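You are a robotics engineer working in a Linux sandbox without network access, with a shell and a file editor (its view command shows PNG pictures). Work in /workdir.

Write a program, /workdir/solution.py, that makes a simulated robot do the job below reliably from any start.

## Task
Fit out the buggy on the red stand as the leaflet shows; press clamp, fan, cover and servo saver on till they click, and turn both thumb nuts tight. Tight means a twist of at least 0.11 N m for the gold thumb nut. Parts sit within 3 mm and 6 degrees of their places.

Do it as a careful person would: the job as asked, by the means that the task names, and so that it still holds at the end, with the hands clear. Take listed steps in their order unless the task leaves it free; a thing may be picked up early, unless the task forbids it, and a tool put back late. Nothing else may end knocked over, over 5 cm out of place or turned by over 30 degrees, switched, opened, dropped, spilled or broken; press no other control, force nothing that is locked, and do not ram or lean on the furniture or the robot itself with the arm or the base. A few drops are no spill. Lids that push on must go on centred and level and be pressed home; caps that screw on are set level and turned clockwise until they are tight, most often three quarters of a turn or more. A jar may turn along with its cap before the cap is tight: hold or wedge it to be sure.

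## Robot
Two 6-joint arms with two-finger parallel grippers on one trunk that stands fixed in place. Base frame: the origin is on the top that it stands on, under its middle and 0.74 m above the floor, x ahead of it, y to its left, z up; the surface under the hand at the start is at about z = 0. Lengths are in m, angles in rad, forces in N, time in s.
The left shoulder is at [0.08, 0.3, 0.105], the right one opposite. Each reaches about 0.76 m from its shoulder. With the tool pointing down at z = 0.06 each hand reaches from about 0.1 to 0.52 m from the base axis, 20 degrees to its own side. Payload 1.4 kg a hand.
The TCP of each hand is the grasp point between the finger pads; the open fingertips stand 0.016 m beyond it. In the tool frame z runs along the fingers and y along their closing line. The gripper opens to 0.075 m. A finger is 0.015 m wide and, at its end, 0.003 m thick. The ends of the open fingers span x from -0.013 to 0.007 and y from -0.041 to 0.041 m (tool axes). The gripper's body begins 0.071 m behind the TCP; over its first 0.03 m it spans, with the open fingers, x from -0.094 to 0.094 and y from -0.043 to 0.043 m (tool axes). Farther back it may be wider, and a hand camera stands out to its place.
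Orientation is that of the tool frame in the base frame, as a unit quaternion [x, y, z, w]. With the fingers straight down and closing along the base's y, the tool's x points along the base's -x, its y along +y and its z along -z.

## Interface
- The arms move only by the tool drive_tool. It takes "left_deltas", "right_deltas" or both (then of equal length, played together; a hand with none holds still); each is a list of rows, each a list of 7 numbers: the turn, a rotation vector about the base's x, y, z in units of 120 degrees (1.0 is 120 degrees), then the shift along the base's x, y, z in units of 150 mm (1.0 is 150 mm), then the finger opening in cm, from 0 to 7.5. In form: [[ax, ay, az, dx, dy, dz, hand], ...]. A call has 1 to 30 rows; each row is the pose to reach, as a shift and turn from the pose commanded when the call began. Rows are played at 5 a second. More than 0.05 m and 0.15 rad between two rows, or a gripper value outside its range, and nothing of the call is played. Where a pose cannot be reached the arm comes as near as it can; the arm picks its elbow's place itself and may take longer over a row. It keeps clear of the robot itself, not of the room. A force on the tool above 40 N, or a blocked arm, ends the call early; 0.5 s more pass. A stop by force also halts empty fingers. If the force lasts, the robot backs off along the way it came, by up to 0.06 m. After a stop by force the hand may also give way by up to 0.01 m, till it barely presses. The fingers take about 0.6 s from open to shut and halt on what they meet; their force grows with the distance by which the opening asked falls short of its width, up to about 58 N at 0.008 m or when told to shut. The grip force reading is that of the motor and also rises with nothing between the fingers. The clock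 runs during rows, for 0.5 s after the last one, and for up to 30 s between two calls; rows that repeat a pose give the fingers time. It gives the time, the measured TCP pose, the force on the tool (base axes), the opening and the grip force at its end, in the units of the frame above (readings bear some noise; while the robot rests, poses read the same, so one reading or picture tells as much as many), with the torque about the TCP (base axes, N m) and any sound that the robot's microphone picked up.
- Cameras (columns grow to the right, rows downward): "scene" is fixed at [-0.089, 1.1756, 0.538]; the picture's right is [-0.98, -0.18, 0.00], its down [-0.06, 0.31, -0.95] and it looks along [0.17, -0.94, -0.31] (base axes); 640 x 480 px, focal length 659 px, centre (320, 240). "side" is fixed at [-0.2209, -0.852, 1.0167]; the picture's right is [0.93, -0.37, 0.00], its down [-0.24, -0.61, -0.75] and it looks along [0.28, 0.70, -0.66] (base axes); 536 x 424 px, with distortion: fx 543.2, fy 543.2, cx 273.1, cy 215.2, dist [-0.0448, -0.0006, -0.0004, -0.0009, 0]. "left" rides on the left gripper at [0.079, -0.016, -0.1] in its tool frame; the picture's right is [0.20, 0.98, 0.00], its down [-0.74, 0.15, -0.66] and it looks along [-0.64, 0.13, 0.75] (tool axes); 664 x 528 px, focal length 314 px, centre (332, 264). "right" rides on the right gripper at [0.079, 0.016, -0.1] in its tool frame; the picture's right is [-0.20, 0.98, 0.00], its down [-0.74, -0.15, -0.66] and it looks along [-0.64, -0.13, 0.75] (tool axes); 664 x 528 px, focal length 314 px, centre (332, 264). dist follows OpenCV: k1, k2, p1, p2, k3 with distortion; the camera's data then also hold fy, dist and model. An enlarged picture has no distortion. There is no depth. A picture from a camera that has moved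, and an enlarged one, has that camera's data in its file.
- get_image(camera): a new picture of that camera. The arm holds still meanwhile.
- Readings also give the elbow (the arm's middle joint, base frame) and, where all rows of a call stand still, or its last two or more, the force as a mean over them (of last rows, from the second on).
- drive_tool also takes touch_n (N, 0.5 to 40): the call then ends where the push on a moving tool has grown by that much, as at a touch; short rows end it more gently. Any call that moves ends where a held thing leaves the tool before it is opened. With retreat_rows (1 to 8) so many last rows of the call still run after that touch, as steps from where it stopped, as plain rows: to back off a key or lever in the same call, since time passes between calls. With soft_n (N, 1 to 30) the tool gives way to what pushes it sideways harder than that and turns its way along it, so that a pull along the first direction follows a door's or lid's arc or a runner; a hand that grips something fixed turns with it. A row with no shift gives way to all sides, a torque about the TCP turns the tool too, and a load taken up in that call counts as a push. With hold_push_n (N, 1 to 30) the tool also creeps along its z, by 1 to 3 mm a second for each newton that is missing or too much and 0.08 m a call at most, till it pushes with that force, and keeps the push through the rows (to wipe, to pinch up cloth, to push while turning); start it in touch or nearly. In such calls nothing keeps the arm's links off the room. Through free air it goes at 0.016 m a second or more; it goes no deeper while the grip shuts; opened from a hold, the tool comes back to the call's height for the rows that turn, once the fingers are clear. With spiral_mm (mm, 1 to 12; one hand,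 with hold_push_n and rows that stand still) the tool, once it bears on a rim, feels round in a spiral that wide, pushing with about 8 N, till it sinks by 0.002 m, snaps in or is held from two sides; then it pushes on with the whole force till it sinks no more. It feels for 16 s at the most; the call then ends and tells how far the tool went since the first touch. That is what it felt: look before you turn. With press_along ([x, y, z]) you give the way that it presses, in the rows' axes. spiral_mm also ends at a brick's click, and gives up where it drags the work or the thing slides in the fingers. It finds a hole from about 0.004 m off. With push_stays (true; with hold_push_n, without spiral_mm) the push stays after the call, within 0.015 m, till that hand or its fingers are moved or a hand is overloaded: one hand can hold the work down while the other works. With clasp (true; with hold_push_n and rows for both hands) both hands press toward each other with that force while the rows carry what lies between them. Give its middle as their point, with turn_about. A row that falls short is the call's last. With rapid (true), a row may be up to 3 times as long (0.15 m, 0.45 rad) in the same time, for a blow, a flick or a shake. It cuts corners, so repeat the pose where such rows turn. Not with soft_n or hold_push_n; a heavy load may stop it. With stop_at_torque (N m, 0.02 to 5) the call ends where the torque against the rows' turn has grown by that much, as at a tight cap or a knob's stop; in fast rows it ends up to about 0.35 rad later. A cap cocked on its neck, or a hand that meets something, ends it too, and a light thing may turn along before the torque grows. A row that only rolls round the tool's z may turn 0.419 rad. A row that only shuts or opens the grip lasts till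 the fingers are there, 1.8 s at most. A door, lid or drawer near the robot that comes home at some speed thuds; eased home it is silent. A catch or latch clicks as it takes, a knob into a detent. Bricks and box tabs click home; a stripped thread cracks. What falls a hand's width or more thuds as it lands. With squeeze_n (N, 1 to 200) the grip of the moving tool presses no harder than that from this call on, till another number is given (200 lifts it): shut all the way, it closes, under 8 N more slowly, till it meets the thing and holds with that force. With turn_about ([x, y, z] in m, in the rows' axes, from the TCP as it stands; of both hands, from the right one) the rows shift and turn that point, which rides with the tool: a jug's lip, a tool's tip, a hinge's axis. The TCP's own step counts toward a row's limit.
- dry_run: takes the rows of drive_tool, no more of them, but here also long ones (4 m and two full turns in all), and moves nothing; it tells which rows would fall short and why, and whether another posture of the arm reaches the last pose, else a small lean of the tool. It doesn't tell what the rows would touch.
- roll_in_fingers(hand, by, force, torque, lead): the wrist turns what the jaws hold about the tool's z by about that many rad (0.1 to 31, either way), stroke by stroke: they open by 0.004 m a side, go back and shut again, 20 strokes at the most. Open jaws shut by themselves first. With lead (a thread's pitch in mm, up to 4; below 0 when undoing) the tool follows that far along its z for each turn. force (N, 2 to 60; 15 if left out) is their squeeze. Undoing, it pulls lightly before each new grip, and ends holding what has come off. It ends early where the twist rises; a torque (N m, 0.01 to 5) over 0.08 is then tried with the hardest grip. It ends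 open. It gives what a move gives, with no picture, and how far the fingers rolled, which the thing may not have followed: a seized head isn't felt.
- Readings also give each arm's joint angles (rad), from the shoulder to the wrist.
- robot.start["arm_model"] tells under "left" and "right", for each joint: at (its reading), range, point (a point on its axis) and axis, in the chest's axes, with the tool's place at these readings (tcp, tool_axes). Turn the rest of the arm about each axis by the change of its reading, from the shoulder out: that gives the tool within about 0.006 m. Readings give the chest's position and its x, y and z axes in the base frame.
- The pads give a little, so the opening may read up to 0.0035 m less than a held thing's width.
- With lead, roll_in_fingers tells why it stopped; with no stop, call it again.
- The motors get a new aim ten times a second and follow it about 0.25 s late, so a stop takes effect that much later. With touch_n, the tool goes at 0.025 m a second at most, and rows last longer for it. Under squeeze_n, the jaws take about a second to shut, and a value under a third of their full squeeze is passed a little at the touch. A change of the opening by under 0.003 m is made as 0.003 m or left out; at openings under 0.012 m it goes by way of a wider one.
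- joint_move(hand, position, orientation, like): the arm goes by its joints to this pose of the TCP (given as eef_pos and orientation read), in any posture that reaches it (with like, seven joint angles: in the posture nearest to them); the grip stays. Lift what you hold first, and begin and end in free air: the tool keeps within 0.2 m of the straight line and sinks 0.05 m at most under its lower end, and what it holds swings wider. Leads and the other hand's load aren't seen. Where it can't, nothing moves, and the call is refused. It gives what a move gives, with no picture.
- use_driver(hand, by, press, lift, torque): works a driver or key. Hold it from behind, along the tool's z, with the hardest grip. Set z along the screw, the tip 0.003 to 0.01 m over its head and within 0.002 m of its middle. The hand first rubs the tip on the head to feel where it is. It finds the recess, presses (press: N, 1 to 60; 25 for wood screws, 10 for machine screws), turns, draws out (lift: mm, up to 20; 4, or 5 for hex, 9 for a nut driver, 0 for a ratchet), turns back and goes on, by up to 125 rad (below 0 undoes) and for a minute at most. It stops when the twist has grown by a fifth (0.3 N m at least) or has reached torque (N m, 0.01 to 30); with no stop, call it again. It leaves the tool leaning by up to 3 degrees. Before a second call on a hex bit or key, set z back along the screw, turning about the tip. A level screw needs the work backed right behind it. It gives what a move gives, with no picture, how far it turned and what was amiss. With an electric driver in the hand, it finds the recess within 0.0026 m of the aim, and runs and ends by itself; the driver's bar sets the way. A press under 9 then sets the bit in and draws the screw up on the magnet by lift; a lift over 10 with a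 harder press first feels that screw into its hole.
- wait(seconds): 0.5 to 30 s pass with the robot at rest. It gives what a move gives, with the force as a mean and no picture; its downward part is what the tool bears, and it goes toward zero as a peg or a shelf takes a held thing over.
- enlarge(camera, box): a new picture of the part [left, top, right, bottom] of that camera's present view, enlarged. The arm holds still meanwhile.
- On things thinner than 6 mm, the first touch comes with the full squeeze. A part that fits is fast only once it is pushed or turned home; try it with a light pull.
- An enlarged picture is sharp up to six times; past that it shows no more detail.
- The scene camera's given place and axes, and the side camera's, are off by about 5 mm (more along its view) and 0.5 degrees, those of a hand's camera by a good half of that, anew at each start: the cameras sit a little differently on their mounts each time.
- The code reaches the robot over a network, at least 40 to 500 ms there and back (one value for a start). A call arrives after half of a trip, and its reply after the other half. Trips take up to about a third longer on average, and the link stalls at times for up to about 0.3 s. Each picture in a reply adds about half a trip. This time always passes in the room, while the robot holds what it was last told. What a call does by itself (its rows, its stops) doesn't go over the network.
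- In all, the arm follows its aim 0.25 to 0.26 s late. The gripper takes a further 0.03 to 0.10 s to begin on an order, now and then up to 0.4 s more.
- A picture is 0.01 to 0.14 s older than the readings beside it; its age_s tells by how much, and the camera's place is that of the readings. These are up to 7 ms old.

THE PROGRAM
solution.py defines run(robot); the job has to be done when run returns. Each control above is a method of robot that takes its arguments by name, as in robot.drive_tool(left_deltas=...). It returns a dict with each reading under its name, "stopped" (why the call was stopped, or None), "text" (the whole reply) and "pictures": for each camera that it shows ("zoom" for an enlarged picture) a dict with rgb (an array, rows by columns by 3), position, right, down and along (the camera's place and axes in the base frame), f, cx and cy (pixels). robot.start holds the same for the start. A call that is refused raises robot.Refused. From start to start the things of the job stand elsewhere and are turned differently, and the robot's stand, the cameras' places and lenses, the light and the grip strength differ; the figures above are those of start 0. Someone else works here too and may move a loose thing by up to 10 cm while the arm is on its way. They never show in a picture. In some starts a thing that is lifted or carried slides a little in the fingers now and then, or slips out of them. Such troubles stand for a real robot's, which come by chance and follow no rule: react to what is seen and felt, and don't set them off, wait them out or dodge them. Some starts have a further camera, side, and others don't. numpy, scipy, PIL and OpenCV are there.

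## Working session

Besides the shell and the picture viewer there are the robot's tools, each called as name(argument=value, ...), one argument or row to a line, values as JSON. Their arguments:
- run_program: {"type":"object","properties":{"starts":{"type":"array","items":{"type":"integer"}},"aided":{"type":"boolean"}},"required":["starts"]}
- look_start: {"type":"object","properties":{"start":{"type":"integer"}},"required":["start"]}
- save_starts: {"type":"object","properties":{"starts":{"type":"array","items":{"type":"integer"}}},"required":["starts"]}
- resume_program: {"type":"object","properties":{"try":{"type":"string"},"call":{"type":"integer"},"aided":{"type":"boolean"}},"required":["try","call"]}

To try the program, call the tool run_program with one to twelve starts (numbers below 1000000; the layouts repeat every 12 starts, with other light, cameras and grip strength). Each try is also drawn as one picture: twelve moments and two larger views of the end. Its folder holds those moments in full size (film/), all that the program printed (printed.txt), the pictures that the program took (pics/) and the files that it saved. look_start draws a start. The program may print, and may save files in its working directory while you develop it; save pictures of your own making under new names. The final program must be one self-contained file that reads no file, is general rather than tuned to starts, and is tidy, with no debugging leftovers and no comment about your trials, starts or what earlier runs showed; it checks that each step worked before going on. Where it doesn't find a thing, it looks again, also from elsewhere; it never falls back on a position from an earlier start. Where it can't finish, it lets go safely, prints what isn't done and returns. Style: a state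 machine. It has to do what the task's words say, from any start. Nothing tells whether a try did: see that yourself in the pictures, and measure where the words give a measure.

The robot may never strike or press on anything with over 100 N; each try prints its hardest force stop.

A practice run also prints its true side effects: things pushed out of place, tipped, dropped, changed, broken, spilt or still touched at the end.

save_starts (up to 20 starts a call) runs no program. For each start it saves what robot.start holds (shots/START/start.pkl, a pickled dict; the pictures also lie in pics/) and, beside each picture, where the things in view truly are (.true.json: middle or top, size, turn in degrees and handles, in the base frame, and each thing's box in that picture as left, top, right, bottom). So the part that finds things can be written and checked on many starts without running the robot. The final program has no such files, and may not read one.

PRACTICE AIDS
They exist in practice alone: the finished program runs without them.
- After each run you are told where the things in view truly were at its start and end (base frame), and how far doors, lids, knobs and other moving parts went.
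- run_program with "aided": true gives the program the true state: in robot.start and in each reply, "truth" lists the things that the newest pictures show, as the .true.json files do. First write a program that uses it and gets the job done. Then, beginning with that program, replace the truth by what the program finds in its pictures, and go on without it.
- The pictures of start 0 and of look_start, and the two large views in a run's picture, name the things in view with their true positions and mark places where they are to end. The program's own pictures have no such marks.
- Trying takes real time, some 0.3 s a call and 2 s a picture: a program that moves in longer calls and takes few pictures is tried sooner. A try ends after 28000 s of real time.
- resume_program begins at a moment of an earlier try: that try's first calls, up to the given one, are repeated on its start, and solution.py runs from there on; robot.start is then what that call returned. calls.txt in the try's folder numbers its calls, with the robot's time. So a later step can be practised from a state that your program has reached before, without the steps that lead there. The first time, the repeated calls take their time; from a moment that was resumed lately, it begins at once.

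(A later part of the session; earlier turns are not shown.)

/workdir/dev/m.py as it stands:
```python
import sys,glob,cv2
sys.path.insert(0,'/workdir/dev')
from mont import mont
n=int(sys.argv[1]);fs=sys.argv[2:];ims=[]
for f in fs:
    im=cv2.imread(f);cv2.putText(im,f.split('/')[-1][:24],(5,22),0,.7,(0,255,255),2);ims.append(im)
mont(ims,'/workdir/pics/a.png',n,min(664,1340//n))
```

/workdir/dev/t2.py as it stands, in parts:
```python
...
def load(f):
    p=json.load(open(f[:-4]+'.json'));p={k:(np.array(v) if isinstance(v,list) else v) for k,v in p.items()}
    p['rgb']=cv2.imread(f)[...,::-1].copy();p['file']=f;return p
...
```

View /workdir/runs/063_start191/film.png

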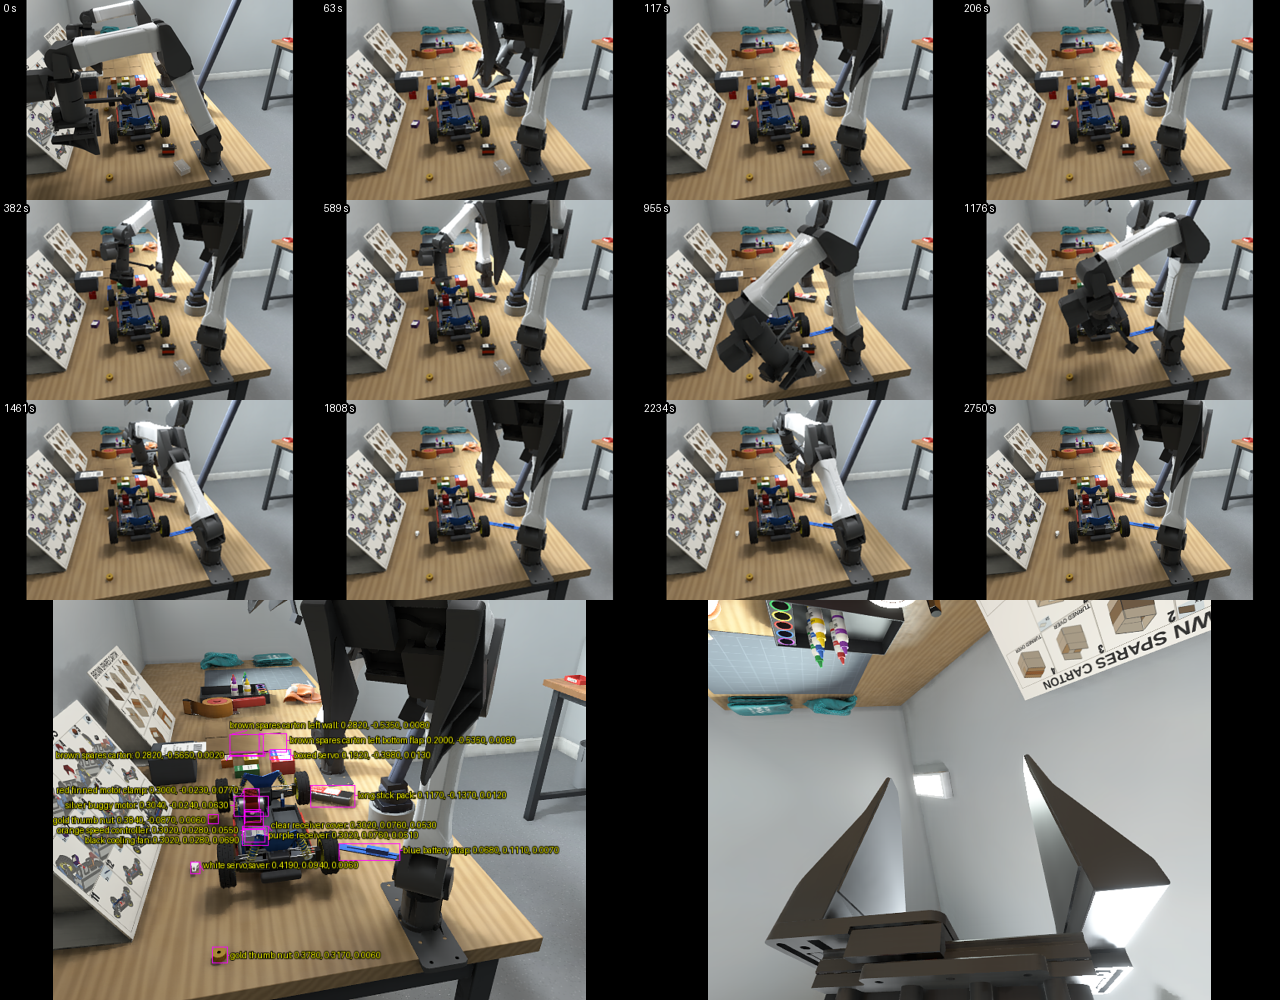

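```bash
cd /workdir && P=runs/063_start191/pics; Q=runs/063_start190/pics; python dev/m.py 4 $P/591_zoom.png $P/602_left.png $P/605_left.png $P/607_left.png $Q/422_zoom.png $Q/443_zoom.png $Q/455_left.png $Q/468_zoom.png $Q/479_left.png $Q/482_zoom.png $Q/492_zoom.png $Q/504_zoom.png; python - <<'E'
import json
for n in ('591_zoom','602_left','605_left'):
    d=json.load(open(f'/workdir/runs/063_start191/pics/{n}.json'));print(n,d['position'],d['along'])
E
grep -n "def careful_route" -A40 src/s5_planning.py
```

```text
591_zoom [0.1905, 0.1663, 0.2056] [-0.0274, 0.6786, -0.734]
602_left [0.1105, 0.2222, 0.217] [0.6926, 0.3506, -0.6304]
605_left [0.1144, 0.4389, 0.1087] [0.7796, -0.6048, -0.1627]
156:    def careful_route(self, start, goal, risks):
157-        """Like a route, but it keeps the load level and takes it where `risks` of the postures are low."""
158-        ends, random = list(zip((start, goal), self.all(np.array([start, goal])))), np.random.default_rng(0)
159-        tools = between(*self.arm.tool(np.array([start, goal])), random.random(2500))
160-        tools[:, :3, :3] = rot(2, random.normal(0, 1.2, len(tools))) @ tools[:, :3, :3]
161-        tools[:, :2, 3] += random.normal(0, 0.13, (len(tools), 2)) * random.random((len(tools), 1)) ** 0.5
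162-        tools[:, 2, 3] += 0.05 + 0.13 * random.random(len(tools)) ** 2 - apply(tools, self.load[:, :3])[..., 2].min(1)
163-        q, reach = self.arm.solve(tools)
164-        q = q[reach > 0.05][:1000]
165-        climbs = [way[-1] for end in (start, goal) for way in self.climbs(end, ends, 0.02)[1:]]
166-        way = self.cheapest_way(np.vstack([start, goal, *climbs, q[self.all(q) > 0.02]]), ends, risks, 2)
167-        if way is None:
168-            return None
169-        stops = [a + share * (b - a) for a, b in zip(way, way[1:]) for share in (0, 1 / 3, 2 / 3)]
170-        return self.cheapest_way(np.vstack([start, goal, *stops[1:]]), ends, risks, 8, len(stops)) or way
171-
172-    def cheapest_way(self, nodes, ends, risks, samples, neighbours=14):
173-        """The least risky free way from the first posture to the second over some others."""
174-        spans = joint_span(nodes[:, None] - nodes)
175-        ranks = spans.argsort(1).argsort(1)
176-        ranks[:2] //= 4
177-        a, b = np.nonzero(np.triu(np.minimum(ranks, ranks.T) <= neighbours, 1))
178-        shares = (np.arange(samples)[:, None, None] + 0.5) / samples
179-        costs, free = np.zeros_like(spans), {}
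180-        costs[a, b] = 0.08 + spans[a, b] * np.mean([risks(q) for q in nodes[a] + shares * (nodes[b] - nodes[a])], 0)
181-        for _ in range(60):
182-            onward, path = csgraph.dijkstra(csr_matrix(costs), False, 1, True)[1], [0]
183-            while onward[path[-1]] >= 0:
184-                path.append(onward[path[-1]])
185-            legs = [tuple(sorted(leg)) for leg in zip(path, path[1:])]
186-            for leg in set(legs) - set(free):
187-                free[leg] = self.clear_way(*nodes[list(leg)], ends, 0.018)
188-                costs[leg] *= free[leg]
189-            if all(map(free.get, legs)):
190-                return list(nodes[path]) if legs else None
191-        return None
192-
193-    def shortened(self, way, ends, margin):
194-        short = [way[0]]
195-        while len(way) > 1:
196-            k = next(k for k in range(len(way) - 1, 0, -1) if k == 1 or self.clear_way(way[0], way[k], ends, margin))
```

View /workdir/pics/a.png

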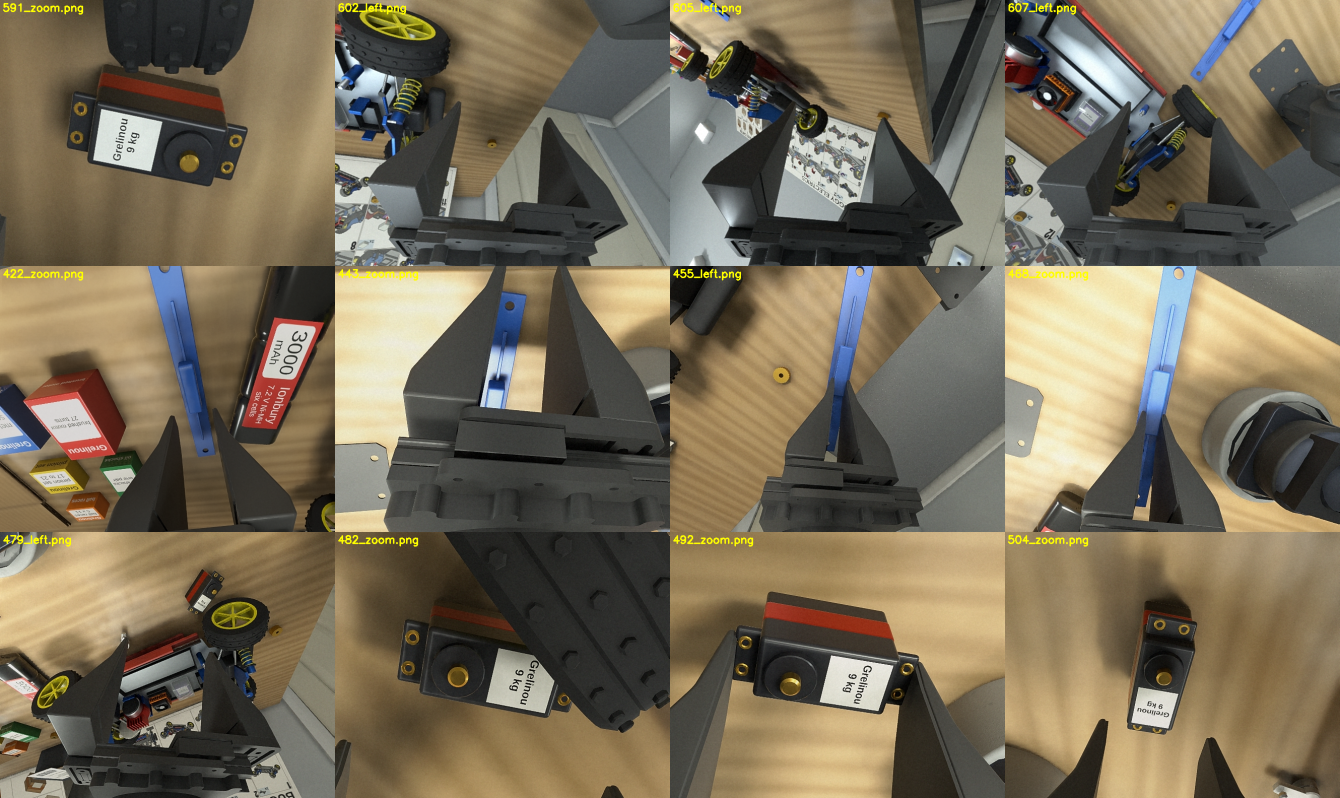

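```bash
cd /workdir && python - <<'E'
import json,numpy as np
def hit(run,n,z=.02):
    d=json.load(open(f'/workdir/runs/{run}/pics/{n}.json'));p=np.array(d['position']);R=np.array([d['right'],d['down'],d['along']]).T
    r=R@np.array([(332-d['cx'])/d['f'],(264-d['cy'])/d['f'],1]);return (p+r*(z-p[2])/r[2]).round(3)
print(hit('063_start191','591_zoom'),hit('063_start191','603_zoom'))
E
for s in 186 188 192 193 191; do grep -h "left the tool" runs/063_start$s/printed.txt | cut -c1-70 | sed "s/^/$s /"; done; cat dev/rear.py | head -20; python dev/rear.py 063
```

```text
[0.181 0.25  0.02 ] [0.212 0.255 0.02 ]
186   424 s: setback, as the left arm stopped: stopped in row 26 (left han
188   558 s: setback, as the left arm stopped: stopped in row 24 (left han
192  1309 s: setback, as the left arm stopped: stopped in row 1 (left hand
193   798 s: setback, as the left arm stopped: stopped in row 15 (left han
193  1356 s: setback, as the left arm stopped: stopped in row 9 (left hand
191   370 s: setback, as the right arm stopped: stopped in row 3 (right ha
191   943 s: setback, as the left arm stopped: stopped in row 1 (left hand
191  1092 s: setback, as the left arm stopped: stopped in row 15 (left han
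import glob,sys,re,subprocess
fs=[]
for R in sorted(glob.glob(f'/workdir/runs/{sys.argv[1]}_*')):
    try: T=[float(l.split()[0]) for l in open(R+'/printed.txt') if 'thumb nut is fitted' in l]
    except Exception: continue
    if not T: continue
    calls=[l.split() for l in open(R+'/calls.txt')]
    pc=[c for c in calls if c[-1] in('get_image','enlarge')]
    P=sorted((f for f in glob.glob(R+'/pics/*.png') if not f.split('/')[-1].startswith('000')),key=lambda f:int(f.split('/')[-1].split('_')[0]))
    fs.append([f for c,f in zip(pc,P) if float(c[1])<T[0]+0.6][-1])
subprocess.run(['python','/workdir/dev/m.py','4',*fs])
```

View /workdir/pics/a.png

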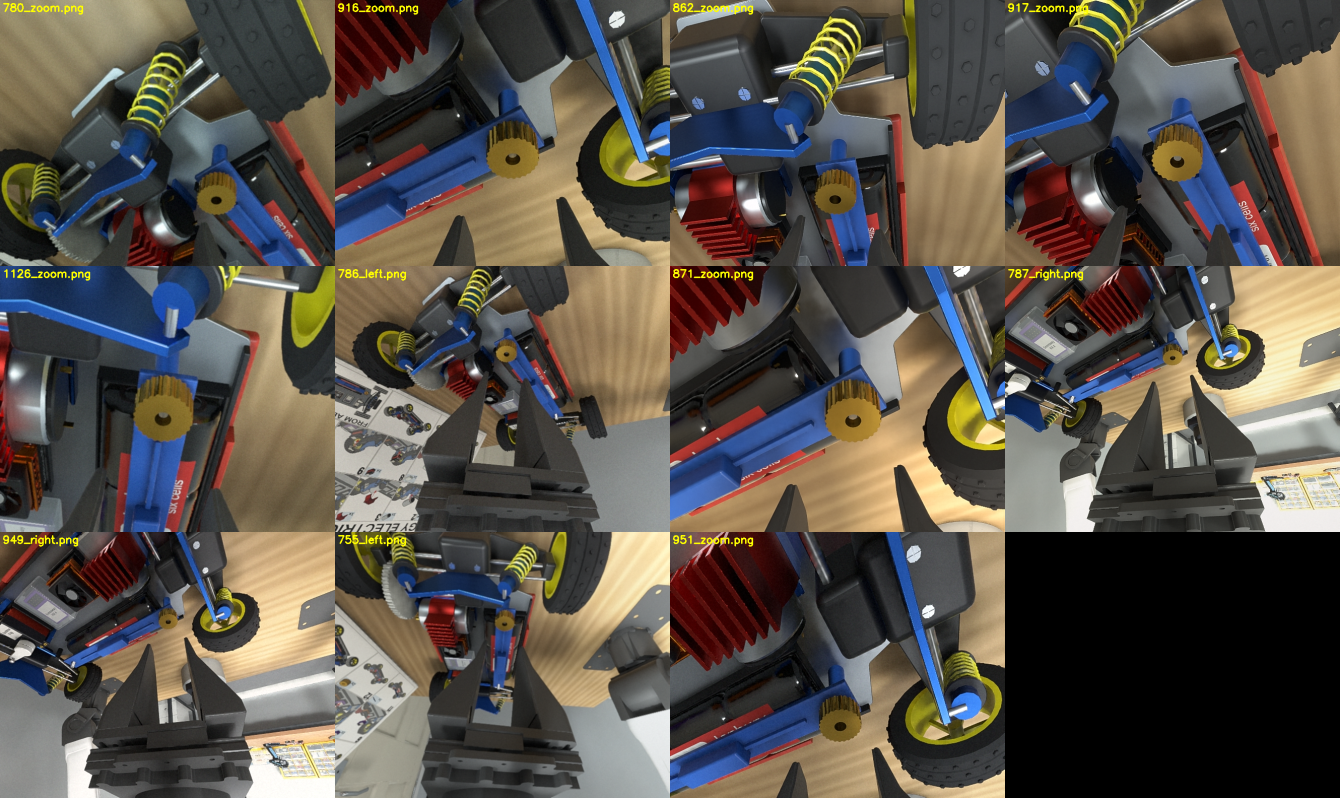

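```bash
cd /workdir && cmp solution.py bak/solution_063.py && echo identical && python -c "import ast,sys; t=ast.parse(open('solution.py').read()); print('parses; run defined:', any(isinstance(n,ast.FunctionDef) and n.name=='run' for n in t.body))" && wc -l solution.py && grep -nE "open\(|pickle|np\.load|imread|imwrite|truth|os\.|sys\." solution.py | head -20; echo ---; grep -niE "#.*(start [0-9]|trial|run [0-9]|debug|todo|earlier run)" solution.py | head; echo ---; grep -nE "^(import|from) " solution.py
```

```text
identical
parses; run defined: True
3393 solution.py
---
---
8:import contextlib
9:import copy
10:import functools
11:import itertools
12:import types
14:import cv2
15:import numpy as np
16:from scipy import ndimage, stats
17:from scipy.sparse import csgraph, csr_matrix
18:from scipy.spatial import ConvexHull
19:from scipy.spatial.transform import Rotation
```

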